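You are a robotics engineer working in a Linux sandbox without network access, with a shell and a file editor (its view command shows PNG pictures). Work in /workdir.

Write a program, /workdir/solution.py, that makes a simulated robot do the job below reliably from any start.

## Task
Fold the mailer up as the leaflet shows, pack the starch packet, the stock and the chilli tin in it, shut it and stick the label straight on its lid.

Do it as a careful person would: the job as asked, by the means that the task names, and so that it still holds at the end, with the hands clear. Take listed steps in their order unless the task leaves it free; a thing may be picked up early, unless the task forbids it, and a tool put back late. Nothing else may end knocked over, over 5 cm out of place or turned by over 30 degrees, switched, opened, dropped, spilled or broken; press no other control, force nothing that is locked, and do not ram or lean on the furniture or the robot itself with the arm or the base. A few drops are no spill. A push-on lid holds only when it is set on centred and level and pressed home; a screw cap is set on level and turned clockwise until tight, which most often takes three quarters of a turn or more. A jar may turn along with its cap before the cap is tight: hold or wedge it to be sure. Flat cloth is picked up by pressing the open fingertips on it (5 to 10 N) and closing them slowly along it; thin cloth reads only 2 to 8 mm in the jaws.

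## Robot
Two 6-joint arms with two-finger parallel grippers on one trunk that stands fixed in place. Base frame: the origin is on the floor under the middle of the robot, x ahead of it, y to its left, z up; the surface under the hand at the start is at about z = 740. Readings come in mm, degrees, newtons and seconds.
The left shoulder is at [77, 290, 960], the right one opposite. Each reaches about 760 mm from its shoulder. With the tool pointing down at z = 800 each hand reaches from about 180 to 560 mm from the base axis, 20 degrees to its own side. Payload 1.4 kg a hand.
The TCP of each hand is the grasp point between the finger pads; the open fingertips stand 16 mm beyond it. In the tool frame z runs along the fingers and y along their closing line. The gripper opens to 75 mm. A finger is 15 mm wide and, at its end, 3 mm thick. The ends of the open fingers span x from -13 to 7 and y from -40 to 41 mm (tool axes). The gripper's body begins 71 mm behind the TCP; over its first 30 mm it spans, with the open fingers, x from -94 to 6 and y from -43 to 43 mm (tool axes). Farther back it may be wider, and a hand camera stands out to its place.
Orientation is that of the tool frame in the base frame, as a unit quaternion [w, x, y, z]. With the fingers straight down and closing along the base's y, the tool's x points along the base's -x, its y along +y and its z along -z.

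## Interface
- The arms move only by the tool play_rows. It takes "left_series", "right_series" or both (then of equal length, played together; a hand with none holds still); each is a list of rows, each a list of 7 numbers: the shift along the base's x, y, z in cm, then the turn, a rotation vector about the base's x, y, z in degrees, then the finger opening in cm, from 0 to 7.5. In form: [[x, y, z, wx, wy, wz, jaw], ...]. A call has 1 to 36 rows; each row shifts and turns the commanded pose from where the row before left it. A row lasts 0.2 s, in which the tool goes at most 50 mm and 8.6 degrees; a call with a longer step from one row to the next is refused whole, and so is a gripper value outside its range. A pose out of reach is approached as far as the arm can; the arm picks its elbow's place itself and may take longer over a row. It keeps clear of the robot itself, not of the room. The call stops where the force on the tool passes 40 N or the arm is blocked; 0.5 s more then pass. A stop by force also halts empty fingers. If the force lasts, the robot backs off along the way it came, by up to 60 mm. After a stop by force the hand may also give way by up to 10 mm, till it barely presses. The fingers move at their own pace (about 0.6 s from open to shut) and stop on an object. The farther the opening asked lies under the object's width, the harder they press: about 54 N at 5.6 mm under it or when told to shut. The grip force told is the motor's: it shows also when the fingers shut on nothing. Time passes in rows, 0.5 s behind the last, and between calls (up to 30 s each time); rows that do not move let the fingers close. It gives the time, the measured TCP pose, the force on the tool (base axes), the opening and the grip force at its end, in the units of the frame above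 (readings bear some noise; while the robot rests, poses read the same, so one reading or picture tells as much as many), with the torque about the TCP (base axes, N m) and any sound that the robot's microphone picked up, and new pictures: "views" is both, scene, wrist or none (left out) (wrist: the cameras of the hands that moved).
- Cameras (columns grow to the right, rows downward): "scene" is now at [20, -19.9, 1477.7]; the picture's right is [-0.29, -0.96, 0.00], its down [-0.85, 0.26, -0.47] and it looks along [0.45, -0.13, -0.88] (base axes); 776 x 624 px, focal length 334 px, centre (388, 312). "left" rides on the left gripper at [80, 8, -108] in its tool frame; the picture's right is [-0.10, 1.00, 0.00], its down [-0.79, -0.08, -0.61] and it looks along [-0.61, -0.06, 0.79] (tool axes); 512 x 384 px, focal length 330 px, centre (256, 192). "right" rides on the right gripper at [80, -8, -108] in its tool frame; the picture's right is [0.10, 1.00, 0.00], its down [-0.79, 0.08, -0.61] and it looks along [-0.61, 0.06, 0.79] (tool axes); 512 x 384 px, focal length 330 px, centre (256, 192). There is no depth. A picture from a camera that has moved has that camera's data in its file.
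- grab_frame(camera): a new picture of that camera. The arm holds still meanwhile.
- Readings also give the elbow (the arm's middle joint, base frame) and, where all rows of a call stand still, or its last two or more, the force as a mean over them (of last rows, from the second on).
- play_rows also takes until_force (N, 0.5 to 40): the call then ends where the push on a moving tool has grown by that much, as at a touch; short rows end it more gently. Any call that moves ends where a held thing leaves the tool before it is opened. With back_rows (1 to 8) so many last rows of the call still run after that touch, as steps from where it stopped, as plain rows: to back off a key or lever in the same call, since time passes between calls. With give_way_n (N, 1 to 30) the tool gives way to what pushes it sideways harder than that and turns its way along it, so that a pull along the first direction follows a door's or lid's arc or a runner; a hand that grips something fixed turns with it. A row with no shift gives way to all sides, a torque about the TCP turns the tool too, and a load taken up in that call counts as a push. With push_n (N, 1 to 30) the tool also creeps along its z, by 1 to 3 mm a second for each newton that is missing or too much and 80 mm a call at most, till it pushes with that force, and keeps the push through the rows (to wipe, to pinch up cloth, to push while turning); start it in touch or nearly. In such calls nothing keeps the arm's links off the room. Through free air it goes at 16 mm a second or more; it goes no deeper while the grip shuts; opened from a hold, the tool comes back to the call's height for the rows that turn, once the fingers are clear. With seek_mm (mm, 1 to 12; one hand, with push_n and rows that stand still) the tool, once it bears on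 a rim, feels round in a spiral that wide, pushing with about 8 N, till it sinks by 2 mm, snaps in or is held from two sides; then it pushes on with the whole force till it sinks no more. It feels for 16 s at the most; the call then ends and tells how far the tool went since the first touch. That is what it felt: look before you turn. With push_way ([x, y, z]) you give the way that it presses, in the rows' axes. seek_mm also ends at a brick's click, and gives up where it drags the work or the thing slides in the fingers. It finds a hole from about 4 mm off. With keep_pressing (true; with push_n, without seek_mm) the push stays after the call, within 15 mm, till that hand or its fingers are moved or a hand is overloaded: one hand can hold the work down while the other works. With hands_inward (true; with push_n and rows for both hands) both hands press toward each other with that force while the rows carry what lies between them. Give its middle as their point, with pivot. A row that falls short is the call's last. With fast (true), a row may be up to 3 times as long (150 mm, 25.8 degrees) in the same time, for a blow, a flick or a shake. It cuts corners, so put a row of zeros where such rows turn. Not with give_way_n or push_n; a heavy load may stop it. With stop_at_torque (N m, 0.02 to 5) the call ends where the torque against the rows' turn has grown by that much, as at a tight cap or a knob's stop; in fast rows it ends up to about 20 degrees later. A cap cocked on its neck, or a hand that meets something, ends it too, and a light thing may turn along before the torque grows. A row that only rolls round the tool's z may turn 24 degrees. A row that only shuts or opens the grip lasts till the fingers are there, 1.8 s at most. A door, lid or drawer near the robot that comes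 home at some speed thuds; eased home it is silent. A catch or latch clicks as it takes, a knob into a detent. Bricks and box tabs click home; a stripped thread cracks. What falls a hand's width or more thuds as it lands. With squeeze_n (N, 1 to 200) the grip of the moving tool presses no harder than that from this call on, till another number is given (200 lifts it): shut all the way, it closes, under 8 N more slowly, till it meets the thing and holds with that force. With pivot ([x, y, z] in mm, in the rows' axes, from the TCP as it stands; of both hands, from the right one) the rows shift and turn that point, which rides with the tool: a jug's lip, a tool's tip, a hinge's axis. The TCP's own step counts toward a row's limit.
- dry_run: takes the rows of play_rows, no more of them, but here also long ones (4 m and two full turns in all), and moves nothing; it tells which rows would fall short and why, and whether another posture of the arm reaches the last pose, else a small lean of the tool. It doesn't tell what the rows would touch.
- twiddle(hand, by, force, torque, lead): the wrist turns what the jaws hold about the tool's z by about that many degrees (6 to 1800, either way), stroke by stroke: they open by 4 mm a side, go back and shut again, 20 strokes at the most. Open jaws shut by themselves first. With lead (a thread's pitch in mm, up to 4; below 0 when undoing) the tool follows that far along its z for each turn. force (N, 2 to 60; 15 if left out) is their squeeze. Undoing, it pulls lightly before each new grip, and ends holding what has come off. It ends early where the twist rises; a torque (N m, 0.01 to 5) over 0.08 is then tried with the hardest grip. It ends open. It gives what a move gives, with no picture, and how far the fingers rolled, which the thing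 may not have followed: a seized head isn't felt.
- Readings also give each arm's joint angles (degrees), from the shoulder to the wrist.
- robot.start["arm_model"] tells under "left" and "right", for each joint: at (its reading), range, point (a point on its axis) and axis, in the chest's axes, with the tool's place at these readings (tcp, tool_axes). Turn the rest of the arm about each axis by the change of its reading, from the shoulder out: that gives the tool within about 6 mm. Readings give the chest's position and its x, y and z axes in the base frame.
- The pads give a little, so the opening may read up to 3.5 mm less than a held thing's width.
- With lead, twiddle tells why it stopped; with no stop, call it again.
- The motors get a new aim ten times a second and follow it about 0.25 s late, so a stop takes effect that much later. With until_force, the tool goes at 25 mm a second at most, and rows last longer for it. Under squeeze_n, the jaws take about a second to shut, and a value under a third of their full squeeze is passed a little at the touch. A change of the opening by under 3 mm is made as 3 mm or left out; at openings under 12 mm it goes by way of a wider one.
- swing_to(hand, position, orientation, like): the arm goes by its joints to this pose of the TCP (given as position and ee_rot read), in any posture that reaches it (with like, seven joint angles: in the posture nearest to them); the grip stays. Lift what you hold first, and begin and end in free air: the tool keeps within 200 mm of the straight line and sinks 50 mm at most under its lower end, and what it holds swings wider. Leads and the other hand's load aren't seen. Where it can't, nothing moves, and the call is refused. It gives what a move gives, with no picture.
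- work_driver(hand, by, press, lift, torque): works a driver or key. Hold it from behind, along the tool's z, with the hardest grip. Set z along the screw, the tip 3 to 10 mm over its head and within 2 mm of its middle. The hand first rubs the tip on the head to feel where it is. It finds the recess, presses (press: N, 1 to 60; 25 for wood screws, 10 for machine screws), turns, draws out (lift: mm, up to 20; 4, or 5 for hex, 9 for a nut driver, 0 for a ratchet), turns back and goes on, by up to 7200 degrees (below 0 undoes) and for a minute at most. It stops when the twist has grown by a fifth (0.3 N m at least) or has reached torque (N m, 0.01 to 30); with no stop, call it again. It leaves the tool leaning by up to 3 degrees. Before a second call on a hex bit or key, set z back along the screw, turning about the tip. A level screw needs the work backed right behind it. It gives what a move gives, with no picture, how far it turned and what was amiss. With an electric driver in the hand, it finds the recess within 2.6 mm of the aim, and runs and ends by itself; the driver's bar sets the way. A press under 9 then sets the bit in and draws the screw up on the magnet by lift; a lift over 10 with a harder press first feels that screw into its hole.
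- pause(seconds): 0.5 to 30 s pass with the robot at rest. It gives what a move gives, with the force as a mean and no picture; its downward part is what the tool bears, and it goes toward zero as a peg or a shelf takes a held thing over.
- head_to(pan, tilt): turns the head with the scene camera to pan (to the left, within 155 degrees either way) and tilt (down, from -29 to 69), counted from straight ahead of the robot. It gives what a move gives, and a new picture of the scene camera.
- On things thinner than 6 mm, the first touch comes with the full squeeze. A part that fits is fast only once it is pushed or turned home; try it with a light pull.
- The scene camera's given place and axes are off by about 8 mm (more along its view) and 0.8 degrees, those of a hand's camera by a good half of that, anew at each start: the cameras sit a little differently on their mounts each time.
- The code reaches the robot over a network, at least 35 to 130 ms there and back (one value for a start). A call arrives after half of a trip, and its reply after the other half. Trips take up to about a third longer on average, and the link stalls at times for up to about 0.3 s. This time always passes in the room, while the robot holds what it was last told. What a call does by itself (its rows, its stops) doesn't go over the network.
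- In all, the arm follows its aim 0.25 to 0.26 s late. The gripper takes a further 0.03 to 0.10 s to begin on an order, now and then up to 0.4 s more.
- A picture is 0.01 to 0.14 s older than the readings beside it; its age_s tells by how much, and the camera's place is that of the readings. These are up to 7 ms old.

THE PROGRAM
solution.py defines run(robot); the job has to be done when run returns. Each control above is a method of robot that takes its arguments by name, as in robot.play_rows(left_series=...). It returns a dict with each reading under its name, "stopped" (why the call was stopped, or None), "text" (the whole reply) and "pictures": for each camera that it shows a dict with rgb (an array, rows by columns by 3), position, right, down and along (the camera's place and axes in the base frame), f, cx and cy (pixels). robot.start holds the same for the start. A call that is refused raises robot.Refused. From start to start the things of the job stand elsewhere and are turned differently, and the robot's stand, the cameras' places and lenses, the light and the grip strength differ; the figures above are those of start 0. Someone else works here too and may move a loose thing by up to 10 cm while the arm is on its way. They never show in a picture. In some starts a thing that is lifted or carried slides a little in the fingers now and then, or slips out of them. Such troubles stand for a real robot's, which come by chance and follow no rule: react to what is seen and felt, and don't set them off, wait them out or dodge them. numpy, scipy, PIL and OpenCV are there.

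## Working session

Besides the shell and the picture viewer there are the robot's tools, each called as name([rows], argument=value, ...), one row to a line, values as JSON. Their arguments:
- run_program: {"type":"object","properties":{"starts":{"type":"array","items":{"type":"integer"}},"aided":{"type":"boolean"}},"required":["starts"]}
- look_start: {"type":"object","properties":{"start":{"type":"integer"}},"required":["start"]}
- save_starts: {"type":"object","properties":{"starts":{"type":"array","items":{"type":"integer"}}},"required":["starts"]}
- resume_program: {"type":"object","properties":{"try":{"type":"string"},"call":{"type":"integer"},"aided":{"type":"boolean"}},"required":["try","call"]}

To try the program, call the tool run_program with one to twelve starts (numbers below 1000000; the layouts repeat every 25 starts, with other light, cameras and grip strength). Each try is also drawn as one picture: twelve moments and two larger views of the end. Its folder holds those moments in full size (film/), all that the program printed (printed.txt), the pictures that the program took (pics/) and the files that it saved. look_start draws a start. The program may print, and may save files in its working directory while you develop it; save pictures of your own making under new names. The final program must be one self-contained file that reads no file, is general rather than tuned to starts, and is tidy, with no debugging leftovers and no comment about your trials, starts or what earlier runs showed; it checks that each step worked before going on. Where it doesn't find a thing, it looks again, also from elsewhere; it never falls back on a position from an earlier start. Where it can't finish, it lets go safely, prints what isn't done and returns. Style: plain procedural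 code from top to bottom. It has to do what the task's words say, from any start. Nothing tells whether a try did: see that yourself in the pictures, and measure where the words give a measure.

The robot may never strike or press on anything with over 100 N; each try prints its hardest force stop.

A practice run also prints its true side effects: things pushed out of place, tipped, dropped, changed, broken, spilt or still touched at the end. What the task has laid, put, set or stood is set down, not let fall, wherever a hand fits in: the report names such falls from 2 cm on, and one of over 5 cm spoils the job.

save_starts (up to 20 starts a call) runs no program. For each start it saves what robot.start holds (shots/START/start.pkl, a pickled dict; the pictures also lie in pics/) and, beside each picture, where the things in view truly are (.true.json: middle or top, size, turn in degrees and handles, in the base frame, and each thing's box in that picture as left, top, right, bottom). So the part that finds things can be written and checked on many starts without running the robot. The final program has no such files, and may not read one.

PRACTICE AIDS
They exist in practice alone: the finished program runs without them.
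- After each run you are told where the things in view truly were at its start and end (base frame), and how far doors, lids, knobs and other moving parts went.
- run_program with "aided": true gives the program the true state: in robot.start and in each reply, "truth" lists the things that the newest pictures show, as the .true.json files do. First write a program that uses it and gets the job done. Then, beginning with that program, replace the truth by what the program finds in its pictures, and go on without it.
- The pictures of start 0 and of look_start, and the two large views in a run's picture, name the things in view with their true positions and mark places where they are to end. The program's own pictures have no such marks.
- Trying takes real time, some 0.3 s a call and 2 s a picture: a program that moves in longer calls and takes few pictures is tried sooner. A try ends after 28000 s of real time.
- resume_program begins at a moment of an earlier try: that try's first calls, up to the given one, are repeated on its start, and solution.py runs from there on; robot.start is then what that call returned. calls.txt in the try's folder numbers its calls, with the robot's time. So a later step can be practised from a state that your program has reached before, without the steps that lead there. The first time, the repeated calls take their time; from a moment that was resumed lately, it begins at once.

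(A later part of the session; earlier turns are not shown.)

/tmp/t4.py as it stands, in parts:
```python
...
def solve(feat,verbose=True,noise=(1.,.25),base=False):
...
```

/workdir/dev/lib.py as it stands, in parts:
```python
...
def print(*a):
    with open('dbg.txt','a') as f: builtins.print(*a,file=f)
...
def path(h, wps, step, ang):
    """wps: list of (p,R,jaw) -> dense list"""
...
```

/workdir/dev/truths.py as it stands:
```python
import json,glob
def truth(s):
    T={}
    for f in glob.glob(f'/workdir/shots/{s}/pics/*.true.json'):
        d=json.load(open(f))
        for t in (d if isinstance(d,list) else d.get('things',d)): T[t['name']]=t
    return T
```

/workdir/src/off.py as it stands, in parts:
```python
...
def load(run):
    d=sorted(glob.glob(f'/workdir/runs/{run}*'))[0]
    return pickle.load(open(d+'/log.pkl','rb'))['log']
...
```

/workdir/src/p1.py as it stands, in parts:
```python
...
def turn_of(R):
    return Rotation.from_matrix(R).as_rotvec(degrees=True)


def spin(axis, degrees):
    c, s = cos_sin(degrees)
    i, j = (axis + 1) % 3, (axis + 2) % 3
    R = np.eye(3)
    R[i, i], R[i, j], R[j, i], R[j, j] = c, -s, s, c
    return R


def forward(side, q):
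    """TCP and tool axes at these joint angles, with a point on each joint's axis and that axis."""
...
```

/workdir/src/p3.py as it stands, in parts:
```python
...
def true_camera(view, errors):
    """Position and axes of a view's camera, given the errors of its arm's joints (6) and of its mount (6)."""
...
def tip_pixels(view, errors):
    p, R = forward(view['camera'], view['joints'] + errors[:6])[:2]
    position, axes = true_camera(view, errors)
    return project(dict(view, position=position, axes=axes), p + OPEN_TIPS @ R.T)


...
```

```bash
cd /workdir; cat > /tmp/c2.py <<'EOF'
import sys; sys.path.insert(0,'/workdir/src')
from off import *
OUT=pickle.load(open('/tmp/sights.pkl','rb'))
def twist(s,values):
    errors,origin,axes=values[3:].reshape(3,12),np.array([*values[:2],TABLE]),spin(2,values[2])
    position,R=true_camera(s['view'],errors[s['view']['camera']])
    return np.append(origin+axes@s['pivot']-position-R@s['arm'],turn_of(axes@s['axes']@R.T))
def tipres(seen,values):
    v=seen[0][0]; return (tip_pixels(v,values[3:].reshape(3,12)[v['camera']])-np.median([p for _,p in seen],0)).ravel()
def jac(f,v0):
    r=f(v0); return r,np.array([(f(v0+1e-3*e)-r)/1e-3 for e in np.eye(len(v0))]).T
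D={}
for st,(sights,tips,m,err,t) in OUT.items():
    v0=np.r_[m[[0,1,5]],err.ravel()]
    D[st]=v0,[(s,*jac(lambda v:twist(s,v),v0)) for s in sights],[jac(lambda v:tipres(s,v),v0) for s in tips.values()],np.array([*t['centre'][:2],t['yaw']+90])
def test(sub,extra=(0,0),js=1,show=False):
    E=[];G=[];W=[]
    for st,(v0,ss,tp,tr) in D.items():
        sp=ERROR_SPREAD.copy(); sp[1:,:6]*=js; pr=np.r_[1e3,1e3,1e3,sp.ravel()]; N=np.diag(pr**-2.); b=-np.r_[0,0,0,v0[3:]]/pr**2
        for s,r,J in ss:
            if s.get('i',-1) in sub or 'i' not in s:
                C=np.linalg.inv(s['weights'].T@s['weights'])+np.diag([extra[0]**2]*3+[extra[1]**2]*3)*('i' in s); Wi=np.linalg.inv(C); N+=J.T@Wi@J; b-=J.T@Wi@r
        for r,J in tp: N+=J.T@J/1.5**2; b-=J.T@r/1.5**2
        d=np.linalg.solve(N,b); G.append(v0[:3]+d[:3]-tr)
        for s,r,J in ss:
            if 'i' in s and s['i'] not in sub: e=r+J@d; E.append([*e,s['i'],np.linalg.norm(s['weights']@e)])
    E=np.array(E); G=np.array(G)
    if show:
        print(sub,extra,js,'mad',(np.median(abs(E[:,:6]),0)*1.48).round(2).tolist(),'p90',np.percentile(np.linalg.norm(E[:,:3],axis=1),90).round(1),'gauge rms',np.sqrt((G**2).mean(0)))
    return np.minimum(E[:,7],8).mean()
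sub=[0]
for k in range(6):
    sub.append(min([i for i in range(1,16) if i not in sub],key=lambda i:test(sub+[i],(1,.2)))); test(sub,(1,.2),show=True)
for ex in ((0,0),(1,.2),(2,.3),(3,.5)):
    for js in (1,.6): test(sub[:5],ex,js,True)
test([0,5,9,12,13],(1,.2),show=True)
EOF
python3 /tmp/c2.py
```

```text
[0, 9] (1, 0.2) 1 mad [1.86, 2.16, 2.18, 0.42, 0.48, 0.38] p90 6.7 gauge rms [8.  3.9 0.7]
[0, 9, 6] (1, 0.2) 1 mad [1.61, 1.96, 1.74, 0.41, 0.41, 0.37] p90 5.9 gauge rms [9.4 7.7 1.2]
[0, 9, 6, 7] (1, 0.2) 1 mad [1.4, 1.79, 1.89, 0.4, 0.39, 0.34] p90 6.1 gauge rms [9.4 8.2 1.2]
[0, 9, 6, 7, 12] (1, 0.2) 1 mad [1.52, 1.65, 1.8, 0.44, 0.41, 0.37] p90 5.5 gauge rms [9.3 8.3 1.1]
[0, 9, 6, 7, 12, 8] (1, 0.2) 1 mad [1.44, 1.86, 1.88, 0.41, 0.38, 0.34] p90 4.9 gauge rms [9.7 8.3 1.1]
[0, 9, 6, 7, 12, 8, 5] (1, 0.2) 1 mad [1.35, 1.59, 1.92, 0.42, 0.36, 0.34] p90 5.1 gauge rms [9.3 8.5 1.2]
[0, 9, 6, 7, 12] (0, 0) 1 mad [1.53, 1.81, 1.64, 0.47, 0.38, 0.38] p90 5.5 gauge rms [9.3 9.  1.2]
[0, 9, 6, 7, 12] (0, 0) 0.6 mad [1.53, 1.77, 1.66, 0.47, 0.38, 0.38] p90 5.5 gauge rms [9.2 8.4 1.2]
[0, 9, 6, 7, 12] (1, 0.2) 1 mad [1.52, 1.65, 1.8, 0.44, 0.41, 0.37] p90 5.5 gauge rms [9.3 8.3 1.1]
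[0, 9, 6, 7, 12] (1, 0.2) 0.6 mad [1.53, 1.53, 1.73, 0.46, 0.41, 0.37] p90 5.5 gauge rms [9.1 7.5 1.1]
[0, 9, 6, 7, 12] (2, 0.3) 1 mad [1.65, 1.81, 1.75, 0.44, 0.43, 0.37] p90 5.5 gauge rms [9.1 6.6 1. ]
[0, 9, 6, 7, 12] (2, 0.3) 0.6 mad [1.68, 1.81, 1.73, 0.44, 0.42, 0.37] p90 5.4 gauge rms [8.7 6.  0.9]
[0, 9, 6, 7, 12] (3, 0.5) 1 mad [1.84, 1.77, 1.71, 0.46, 0.43, 0.37] p90 5.6 gauge rms [8.5 5.3 0.8]
[0, 9, 6, 7, 12] (3, 0.5) 0.6 mad [1.85, 1.65, 1.76, 0.44, 0.43, 0.36] p90 5.7 gauge rms [8.2 4.9 0.8]
[0, 5, 9, 12, 13] (1, 0.2) 1 mad [1.76, 2.27, 1.71, 0.43, 0.41, 0.39] p90 5.7 gauge rms [8.9 7.7 1.1]
```

```bash
cd /workdir; cat > /tmp/c3.py <<'EOF'
import sys; sys.path.insert(0,'/tmp')
src=open('/tmp/c2.py').read().split('def test')[0]; exec(src)
def feats(s,kinds):
    v=s['view']; side=v['camera']
    if side==0: return None
    q=v['joints']; p,R,pts,ax=forward(side,q); Jq=np.hstack([np.radians(np.cross(ax,p-pts)),ax]).T
    gr=lambda c:np.cross(ax,(c-pts)/1000)@[0,0,-1]; h=gr(p+R@[-15,0,-100]); cols=[np.zeros((6,0))]; shared=[np.zeros((6,0))]
    K=lambda n:(shared if n+'*' in kinds else cols if n in kinds else [])
    K('grav').append((Jq*h)[:,1:5]*8)
    K('gain').append(Jq*(q-[20,40,90,50,90,0])*.02)
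    K('ecc').append(np.hstack([Jq*np.sin(np.radians(q)),Jq*np.cos(np.radians(q))]))
    K('lash').append((Jq*np.tanh(h/.01))[:,3:]*.5)
    d=np.diff(pts,axis=0)[[1,2,3]]; K('links').append(np.vstack([(d/np.linalg.norm(d,axis=1)[:,None]).T*3,np.zeros((3,3))]))
    K('base').append(np.vstack([np.eye(3)*[1,side,1]*4,np.zeros((3,3))]))
    K('tilt').append(np.vstack([np.radians(np.cross(np.eye(3)[:2],p-pts[0])).T,np.eye(3)[:,:2]])*.5*[side,1])
    a=v['axes'][:,2]; dist=(v['position'][2]-740)/max(.3,-a[2]); K('f').append(np.r_[a*dist*.01,0,0,0][:,None])
    K('z').append(np.array([[0,0,3.,0,0,0]]).T)
    return -np.hstack(cols),-np.hstack(shared)
def test(kinds):
    starts=list(D); s0=D[starts[0]][1][1][0]; a,b=feats(s0,kinds); na,ns=a.shape[1],b.shape[1]; n1=39+2*na; n=n1*len(starts)+ns
    rows=[]; N=np.eye(n); B=np.zeros(n)
    for k,st in enumerate(starts):
        v0,ss,tp,tr=D[st]; pr=np.r_[1e3,1e3,1e3,ERROR_SPREAD.ravel()]; o=k*n1; B[o+3:o+39]=-v0[3:]/pr[3:]
        for s,r,J in ss:
            A=np.zeros((6,n)); A[:,o:o+39]=J*pr; f=feats(s,kinds)
            if f: j=o+39+na*(s['view']['camera']>0); A[:,j:j+na]=f[0]; A[:,n-ns:]=f[1]
            if np.linalg.norm(s['weights']@r)<7: rows.append((s['weights']@A,s['weights']@r))
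        for r,J in tp: A=np.zeros((4,n)); A[:,o:o+39]=J*pr; rows.append((A/1.5,r/1.5))
    for A,r in rows: N+=A.T@A; B-=A.T@r
    d=np.linalg.solve(N,B); cost=sum(((r+A@d)**2).sum() for A,r in rows)
    pri=d.copy()
    for k,st in enumerate(starts): pri[k*n1+3:k*n1+39]+=D[st][0][3:]/pr[3:]
    G=np.array([D[st][0][:3]+1e3*d[k*n1:k*n1+3]-D[st][3] for k,st in enumerate(starts)])
    print(kinds,'evidence',round(cost+pri@pri+np.linalg.slogdet(N)[1]),'cost',round(cost),len(rows)*6,'gauge',G.mean(0),G.std(0),'shared',d[n-ns:])
for k in ([],['grav'],['grav*'],['gain'],['gain*'],['ecc'],['lash'],['lash*'],['links'],['links*'],['base'],['base*'],['tilt'],['tilt*'],['f'],['f*'],['z'],['z*'],['grav*','lash*','base','f*']): test(k)
EOF
python3 /tmp/c3.py
```

```text
[] evidence 3114 cost 1735 1290 gauge [-2.8  4.3  0.8] [8.4 7.3 1. ] shared []
['grav'] evidence 3192 cost 1652 1290 gauge [-2.5  4.3  0.8] [8.8 7.  1. ] shared []
['grav*'] evidence 3103 cost 1701 1290 gauge [-2.4  4.3  0.8] [8.3 7.4 1. ] shared [ 0.   0.2  0.1 -0.1]
['gain'] evidence 3203 cost 1529 1290 gauge [-3.5  4.1  0.8] [9.1 5.4 0.8] shared []
['gain*'] evidence 3071 cost 1650 1290 gauge [-3.3  4.2  0.8] [8.3 7.3 1. ] shared [ 0.1 -0.2 -0.4 -0.4  0.1 -0.1]
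['ecc'] evidence 3229 cost 1461 1290 gauge [-3.7  4.3  0.9] [9.  5.4 0.8] shared []
['lash'] evidence 3186 cost 1677 1290 gauge [-2.5  4.1  0.8] [8.7 7.  1. ] shared []
['lash*'] evidence 3125 cost 1727 1290 gauge [-2.5  4.3  0.8] [8.4 7.2 1. ] shared [0.1 0.  0. ]
['links'] evidence 3054 cost 1579 1290 gauge [-3.6  3.6  0.8] [9.7 7.3 1. ] shared []
['links*'] evidence 3087 cost 1695 1290 gauge [-3.8  4.3  0.8] [8.4 7.5 1. ] shared [-0.8 -0.2 -0.4]
['base'] evidence 3006 cost 1582 1290 gauge [-2.6  1.9  0.4] [7.2 5.  0.7] shared []
['base*'] evidence 3067 cost 1679 1290 gauge [0.3 4.3 0.8] [8.4 7.4 1. ] shared [ 0.8  0.3 -0.7]
['tilt'] evidence 3050 cost 1609 1290 gauge [-2.4  4.7  0.8] [8.5 7.5 1. ] shared []
['tilt*'] evidence 3086 cost 1699 1290 gauge [-2.3  4.3  0.8] [8.3 7.2 1. ] shared [-0.4 -0.8]
['f'] evidence 3114 cost 1696 1290 gauge [-2.9  4.3  0.8] [8.4 7.4 1. ] shared []
['f*'] evidence 3106 cost 1718 1290 gauge [-2.9  4.3  0.8] [8.4 7.2 1. ] shared [-0.3]
['z'] evidence 3089 cost 1682 1290 gauge [-2.9  4.2  0.8] [8.4 7.3 1. ] shared []
['z*'] evidence 3074 cost 1690 1290 gauge [-2.9  4.3  0.8] [8.4 7.4 1. ] shared [-0.9]
['grav*', 'lash*', 'base', 'f*'] evidence 2950 cost 1462 1290 gauge [-2.1  1.8  0.4] [7.1 5.  0.7] shared [ 0.2 -0.2  0.5 -0.7  0.1  0.2  0.  -0.2]
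```

```bash
cd /workdir; sed -i 's/^for k in (\[\],.*$//' /tmp/c3.py; sed -i 's/np.eye(3)\*\[1,side,1\]\*4/np.eye(3)*[1,side,1]*BS/' /tmp/c3.py; cat >> /tmp/c3.py <<'EOF'
E0=ERROR_SPREAD.copy()
for BS in (2,4,8): test(['base'])
BS=4
for k in (['base','links'],['base','tilt'],['base','links','tilt'],['base','gain*'],['base','base*'],['base','base*','links*','tilt*','gain*','grav*','f*']): test(k)
for js in ([1,1,1,1,1,1],[1.2,1,1.5,2.2,1.5,2]):
    ERROR_SPREAD[1:,:6]=js; test(['base'])
for st,(v0,*_) in D.items(): print(st,v0[15:21],v0[27:33])
EOF
python3 /tmp/c3.py
```

```text
['base'] evidence 3020 cost 1593 1290 gauge [-2.8  3.4  0.7] [7.9 6.5 0.9] shared []
['base'] evidence 3006 cost 1582 1290 gauge [-2.6  1.9  0.4] [7.2 5.  0.7] shared []
['base'] evidence 3017 cost 1580 1290 gauge [-1.7  0.2  0.1] [5.8 2.8 0.5] shared []
['base', 'links'] evidence 2975 cost 1461 1290 gauge [-3.3  1.8  0.4] [7.9 5.4 0.7] shared []
['base', 'tilt'] evidence 2925 cost 1431 1290 gauge [-2.1  2.   0.4] [7.1 5.  0.6] shared []
['base', 'links', 'tilt'] evidence 2921 cost 1349 1290 gauge [-2.4  1.9  0.4] [7.7 5.4 0.7] shared []
['base', 'gain*'] evidence 2900 cost 1421 1290 gauge [-2.9  1.8  0.4] [7.1 5.  0.7] shared [ 0.1  0.1 -0.3 -0.5  0.2 -0.1]
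['base', 'base*'] evidence 3067 cost 1679 1290 gauge [0.3 4.3 0.8] [8.4 7.4 1. ] shared [ 0.8  0.3 -0.7]
['base', 'base*', 'links*', 'tilt*', 'gain*', 'grav*', 'f*'] evidence 2837 cost 1359 1290 gauge [-0.9  4.2  0.8] [8.3 7.6 1. ] shared [ 0.1  0.1  0.8  2.2  0.2  0.7  0.4  0.2  0.6 -0.1 -0.8 -1.1  0.9  1.2  0.  -1.1 -0.9 -2.5 -0.3]
['base'] evidence 2991 cost 1588 1290 gauge [-2.5  1.6  0.3] [7.2 4.6 0.6] shared []
['base'] evidence 2966 cost 1583 1290 gauge [-2.5  1.7  0.4] [7.2 4.8 0.6] shared []
1 [-1.2 -1.4  1.9 -2.8 -2.4  0.9] [ 0.8 -1.1  1.3 -3.5  1.8 -4.1]
5 [-2.  -0.3  0.7  2.3  1.2 -0.3] [ 1.7 -0.9  0.6 -2.6 -1.1  1.8]
8 [ 1.5 -1.   1.4 -1.   1.7  1.8] [-1.  -0.3  1.   1.4  0.7  1.2]
12 [-0.8 -0.4  1.8  2.5  1.3  0.1] [ 1.  -0.4  1.4  0.9 -0.1 -2.2]
17 [-1.  -0.5  1.   1.6  1.  -1.5] [ 1.7 -0.9  1.6 -2.5  1.4 -1.5]
27 [-0.6 -0.3  1.3  0.   1.1 -0.9] [ 0.6 -0.7  1.  -1.3  0.  -1.4]
```

```bash
cd /workdir; python3 - <<'EOF'
import sys; sys.path.insert(0,'dev')
from truths import truth
print(list(truth(1)))
print(truth(1)['mailer lid'], truth(1)['mailer left back ear'])
import pickle
L=pickle.load(open('runs/055_start2/log.pkl','rb'))['log']
print([ (k, str(v)[:80]) for k,v in L[-1]['r'].items() if k not in('truth','pictures','text')])
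EOF
for r in 020 022 028 030; do echo == $r; cut -c1-200 runs/${r}_start2/dbg.txt | head -34; done
```

```text
['mailer', 'starch packet', 'mailer inside', 'stock', 'chilli tin', 'label', 'label feeder', 'mailer right inner wall', 'mailer right wall top', 'mailer right outer wall', 'mailer right back ear', 'mailer right front ear', 'mailer left inner wall', 'mailer left wall top', 'mailer left outer wall', 'mailer left front ear']
== 020
#1  L[-40 212 190]e[0 2 0]F[-4 2 -1]w50 R[ -41 -212 189]e[-1 -2 -1]F[1 1 2]w50 M[405 -50 741]-97,0 
#3 dragged L[35 90 13]e[ 35 -15 10]F[ 6 -3 4]w50 R[ 14 -121 7]e[ 14 -16 4]F[ 4 -3 10]w50 M[402 -49 741]-96,0 
#4  L[-44 119 69]e[ 0 3 -1]F[ 0 0 -4]w50 R[-13 -91 69]e[ 0 1 -1]F[ 0 0 -2]w50 M[397 -45 742]-95,0 
=== aligned: call 4 t=10.6
#6 hold L[-43 119 69]e[ 0 2 -1]F[ 0 1 -1]w50 R[ 66 -70 0]e[-4 0 -3]F[ 0 -1 23]w75 M[397 -45 742]-95,0 
#8 lifted L[ 91 129 65]e[-1 11 10]F[-1 6 5]w50 R[ 66 -70 0]e[-4 0 -3]F[ 1 -1 24]w75 M[397 -45 742]-95,0 LBE=47
#9 over L[91 58 32]e[-1 2 5]F[-6 3 5]w50 R[ 66 -70 0]e[-4 0 -3]F[-1 0 24]w75 M[397 -45 742]-95,0 LBE=172
#10 back L[ 92 150 74]e[ 0 0 -3]F[ 4 -2 -2]w50 R[ 66 -70 0]e[-4 0 -3]F[ 0 -1 25]w75 M[397 -45 742]-95,0 LBE=91
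#12  L[-39 210 190]e[1 0 0]F[ 2 0 -1]w50 R[ -40 -211 189]e[ 0 -1 -1]F[0 0 0]w50 M[397 -45 741]-95,0 LBE=91
=== left ear: call 12 t=35.6
#14 hold L[68 70 2]e[-2 0 -1]F[ 0 4 22]w75 R[ -41 -211 189]e[-1 -1 -1]F[1 0 0]w50 M[397 -45 741]-95,0 LBE=91
#16 lifted L[68 70 2]e[-2 0 -1]F[-1 3 24]w75 R[ 90 -125 67]e[-2 -7 12]F[-2 -6 5]w50 M[397 -45 742]-95,0 LBE=91 RBE=54
#17 over L[68 70 2]e[-2 0 -1]F[-2 3 24]w75 R[ 88 -57 29]e[-4 -1 2]F[-4 -2 5]w50 M[397 -45 742]-95,0 LBE=91 RBE=172
#18 back L[68 70 2]e[-2 0 -1]F[-1 4 24]w75 R[ 89 -150 76]e[-3 1 -1]F[ 0 1 -1]w50 M[397 -45 742]-95,0 LBE=91 RBE=90
#20  L[-40 209 188]e[ 0 -1 -2]F[ 4 -2 2]w50 R[ -41 -213 188]e[-1 -3 -2]F[2 0 0]w50 M[397 -45 741]-95,0 LBE=91 RBE=90
=== right ear: call 20 t=61.2
== 022
#22 pinched L[101 111 25]e[-1 1 -1]F[-1 1 1]w2 R[ -41 -213 188]e[-1 -3 -2]F[3 0 1]w50 M[396 -39 742]-96,0 LBE=92 RBE=90?
#23 tilted L[ 69 109 49]e[ 0 -1 1]F[ 1 -2 2]w2 R[ -41 -213 188]e[-1 -3 -2]F[3 0 1]w50 M[395 -39 741]-96,0 BW=48 LBE=92 RBE=90?
#25 pinched L[ 69 108 49]e[-1 -2 1]F[1 0 1]w2 R[ 68 -106 48]e[-2 4 0]F[0 0 3]w2 M[395 -40 741]-96,0 BW=48 LBE=92 L=-1 RBE=88 RLW=-1
#26 carried L[ 70 106 50]e[ 0 -4 2]F[-2 0 2]w2 R[ 70 -109 50]e[0 1 2]F[-3 -2 2]w2 M[414 -30 742]-90,1 BW=47 LBE=91 L=-1 RBE=89 RLW=-1
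#28 tilted L[ 4 109 94]e[ 0 -1 1]F[ 2 -1 -1]w36 R[ 34 -109 44]e[1 1 5]F[3 0 3]w2 M[413 -30 743]-90,1 BW=92 LBE=91 L=-1 RBE=89 RLW=-1
#29 tilted L[ 4 109 94]e[ 0 -1 1]F[ 2 -2 0]w36 R[ 70 -109 48]e[0 1 0]F[-7 -1 2]w2 M[410 -29 741]-90,0 BW=46 LBE=91 L=-1 RBE=89 RLW=-1
#31  L[-39 210 191]e[1 0 1]F[-2 0 -2]w50 R[ -38 -213 191]e[ 2 -3 1]F[2 0 0]w50 M[410 -29 741]-90,0 BW=37? LBE=91 L=-1? RBE=89 RLW=-1?
=== back raised: call 31 t=89.9
#33 hold L[-34 209 191]e[1 0 1]F[-2 0 0]w50 R[ 17 -46 1]e[-8 -1 -2]F[-1 0 25]w75 M[410 -29 741]-90,0 BW=37 LBE=91 L=-1 RBE=89 RLW=-1
#35 lifted L[-75 70 73]e[4 0 4]F[0 0 2]w50 R[ 17 -46 1]e[-8 -1 -2]F[-1 -1 25]w75 M[411 -29 741]-90,0 BW=37 LBE=91 L=-1? RBE=89 RLW=-1?
#36 over L[ 8 71 26]e[-3 1 -3]F[-2 2 4]w50 R[ 17 -46 1]e[-8 -1 -2]F[-2 -1 25]w75 M[411 -29 741]-90,0 BW=37 LBE=91 L=-1? RBE=89 RLW=-1?
#37 back L[-113 69 90]e[ 1 -1 1]F[ 0 3 -2]w50 R[ 17 -46 1]e[-8 -1 -2]F[-1 -1 25]w75 M[411 -29 741]-90,0 BW=37 LBE=91 L=-1 RBE=89 RLW=-1?
#39  L[-39 210 188]e[ 1 0 -2]F[-6 0 -1]w50 R[ -40 -207 189]e[ 0 3 -1]F[-1 1 -1]w50 M[411 -29 742]-90,0 BW=37? LBE=91 L=-1? RBE=89 RLW=-1?
=== front wall: call 39 t=123.6
== 028
#42 a=50 extra=[ 1.  -0.4  0.5] L[-80 82 61]e[-5 2 -3]F[-4 0 -3]w59 R[ 18 -58 1]e[-2 2 -2]F[ 2 1 23]w60 M[416 -26 741]-92,0 BW=33 FW=48 LBE=90 L=-1 RBE=86? RLW=-1
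#43 a=80 extra=[ 0.9 -0.7 -0.1] L[-49 82 84]e[0 2 3]F[-3 0 -1]w59 R[ 18 -58 1]e[-1 2 -2]F[ 1 0 23]w60 M[416 -26 741]-92,0 BW=33 FW=83 LBE=90 L=-1 RBE=86 RLW=-1?
#44 a=105 extra=[ 0.6 -0.1 -0.6] L[-25 77 85]e[ 2 -3 3]F[-4 -1 0]w59 R[ 18 -58 1]e[-1 2 -2]F[ 0 0 23]w60 M[416 -26 741]-92,0 BW=33 FW=108 LBE=90 L=-1 RBE=86 RLW=-1?
#45 a=125 extra=[ 0.6 -0.3  0. ] L[-8 81 70]e[ 0 1 -3]F[-4 2 3]w59 R[ 18 -58 1]e[-1 2 -2]F[ 2 0 24]w60 M[416 -26 741]-92,0 BW=33 FW=130 LBE=90 L=-1 RBE=86 RLW=-1?
#46 a=140 extra=[ 1.4 -0.4  0.2] L[-1 81 62]e[-4 1 -1]F[-8 2 9]w59 R[ 18 -58 1]e[-1 2 -2]F[ 1 1 25]w60 M[416 -26 741]-92,0 BW=33 FW=140 LBE=90 LFE=-10 L=-1 RBE=86 RFE=-10 RLW=-1?
#48 a=150 extra=[ 0.8 -0.1 -0.4] L[ 8 81 55]e[-4 1 2]F[-9 0 12]w59 R[ 21 -59 2]e[-2 -1 -1]F[-3 -2 11]w60 M[419 -26 741]-93,0 BW=33 FW=146 LBE=90 LFE=-24 L=-1 RBE=86? RFE=-24 RLW=-1
#49 a=160 extra=[ 1.8 -0.2 -1.1] L[13 80 45]e[-5 0 3]F[-7 1 18]w58 R[ 21 -59 2]e[-2 -1 -1]F[-3 -1 12]w60 M[419 -26 741]-93,0 BW=33 FW=155 LBE=90 LFE=-53 L=-1 RBE=86? RFE=-53 RLW=-1
#50 a=170 extra=[ 2.9 -0.3 -2.3] L[17 80 35]e[-6 0 6]F[-9 1 27]w58 R[ 22 -59 2]e[-1 -1 -1]F[-3 -1 12]w60 M[419 -26 741]-93,0 BW=33 FW=162 LBE=90 LFE=-79 L=-1 RBE=86? RFE=-79 RLW=-1?
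#51 a=176 extra=[ 4.4 -0.6 -3.6] L[15 81 29]e[-8 1 6]F[-8 0 30]w60 R[ 22 -59 2]e[-1 -1 -1]F[-3 -2 12]w60 M[419 -26 741]-93,0 BW=33 FW=162 LBE=90 LFE=-79 L=-1 RBE=86? RFE=-79 RLW=-1?
#52 back L[-93 81 114]e[-1 1 0]F[ 0 1 -2]w61 R[ 20 -59 1]e[-3 -1 -2]F[ 0 0 22]w60 M[419 -26 741]-93,0 BW=33 FW=94 LBE=90 LFE=-42 L=-1 RBE=86? RFE=-42 RLW=-1
=== front wall: call 52 t=132.8
== 030
#54 hold L[ -4 157 -1]e[-4 -3 -4]F[ 0 -1 23]w61 R[ 19 -60 1]e[-2 -1 -2]F[ 1 1 22]w60 M[419 -26 741]-93,0 BW=30 FW=92 LBE=106 LFE=-42 L=-1 RBE=86? RFE=-42 RLW=-1?
e1 -8 -21.249330331888384
#57 around L[ -4 158 -1]e[-4 -2 -4]F[-2 -1 23]w61 R[ -89 -146 43]e[-3 -1 0]F[ 0 -2 1]w66 M[419 -26 742]-93,0 BW=30 FW=92 LBE=107 LFE=-42 L=-1? RBE=86? RFE=-42 RLW=-1?
#58 pinched L[ -3 159 -1]e[-3 -1 -4]F[-3 -1 22]w61 R[ -80 -151 38]e[-9 -4 -3]F[-1 0 0]w2 M[414 -24 742]-95,0 BW=28 FW=85 LBE=107 LFE=-42 L=-1? RBE=85 RFE=-4 RLW=-1?
#59 90 L[ -3 159 -1]e[-3 -1 -4]F[-3 -3 21]w61 R[ -31 -105 46]e[-2 5 0]F[-2 0 0]w2 M[414 -24 742]-95,0 BW=28 FW=82 LBE=107 LFE=-42 L=-1? RBE=85? RFE=92 RLW=-1?
#60 145 L[ -3 158 -1]e[-3 -2 -4]F[-2 -2 22]w61 R[-47 -70 44]e[-3 9 1]F[3 6 0]w2 M[415 -24 741]-95,0 BW=28 FW=83 LBE=107 LFE=-42 LWT=1 L=-1? RBE=85 RFE=146 RLW=-1?
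   #61 >> right hand out of reach, approached as far as the arm can row 4 (row 4: the arm would meet the other arm; short by 3.0 mm and 4.0 degrees)
   #61 >> the right forearm leant on something, up to 8 N 
#61 168 L[ -3 158 -1]e[-3 -2 -4]F[-1 -2 23]w61 R[-52 -65 43]e[0 0 0]F[2 6 0]w2 M[416 -25 741]-94,0 BW=28 FW=85 LBE=106 LFE=-42 LWT=1? L=-1? RBE=85 RFE=155 RLW=-1?
   #62 >> the right forearm leant on something, up to 4 N 
#64 let go L[ -3 158 -1]e[-3 -2 -4]F[-2 -2 22]w61 R[ -28 -123 118]e[-2 -8 3]F[ 1 0 -1]w36 M[416 -25 741]-94,0 BW=28 FW=87 LBE=106 LFE=-42 LWT=1 L=-1? RBE=85 RFE=82 RLW=-1
=== right ear: call 64 t=164.8
#66 hold L[ -3 157 -1]e[-3 -2 -4]F[-3 -2 22]w61 R[ -1 -165 11]e[-1 -5 8]F[ 3 -4 28]w60 M[416 -25 741]-94,0 BW=28 FW=92 LBE=106 LFE=-42 LWT=1 L=-1? RBE=85 RFE=89 RLW=-1
e1 -8.0 -21.249330331888384
#69 around L[-87 146 43]e[-1 1 0]F[0 0 1]w67 R[ -1 -165 11]e[-1 -5 8]F[ 4 -4 29]w60 M[416 -24 742]-94,0 BW=28? FW=92 LBE=91 LFE=-42 RBE=85 RFE=89 RLW=-1?
#70 pinched L[-83 157 37]e[-12 10 -3]F[-1 2 4]w2 R[ -8 -167 9]e[-8 -7 6]F[ 2 -5 30]w61 M[410 -20 742]-91,0 BW=28? FW=87 LBE=90 LFE=-4 RBE=85 RFE=96 RLW=-1
#71 90 L[-24 107 43]e[ 5 -3 -4]F[-4 3 -1]w2 R[ -12 -167 8]e[-12 -7 5]F[ 2 -5 29]w61 M[412 -21 742]-92,0 BW=29 FW=84 LBE=90 LFE=92 RBE=85 RFE=96 RLW=-1
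#72 145 L[-39 64 41]e[ 5 -15 -2]F[ 2 -2 0]w2 R[ -11 -166 8]e[-11 -6 5]F[ 2 -6 29]w61 M[415 -22 743]-94,1 BW=29 FW=86 LBE=90 LFE=145 RBE=85 RFE=99 RLW=-1 ROW=2
   #73 >> left hand out of reach, approached as far as the arm can row 4 (row 4: the arm would meet the other arm; short by 3.0 mm and 4.0 degrees)
#73 168 L[-51 58 40]e[0 0 0]F[ 3 -1 0]w2 R[ -12 -166 8]e[-12 -6 5]F[ 2 -6 30]w61 M[415 -23 743]-94,1 BW=29 FW=85 LBE=90 LFE=159 RBE=85 RFE=99 RLW=-1 ROW=2
   #75 >> left hand out of reach, approached as far as the arm can row 1 (row 1: the arm can't take that pose from this posture; short by 0.0 mm and 3.0 degrees)
#76 let go L[-29 126 125]e[-11 12 11]F[ 0 0 -1]w36 R[ -9 -163 8]e[-9 -3 5]F[ 2 -4 30]w61 M[413 -20 742]-93,0 BW=29? FW=88 LBE=90 LFE=83 RBE=85 RFE=100 RLW=-1? ROW=1
=== left ear: call 76 t=201.2Traceback (most recent call last):
  File "<stdin>", line 4, in <module>
KeyError: 'mailer lid'
```

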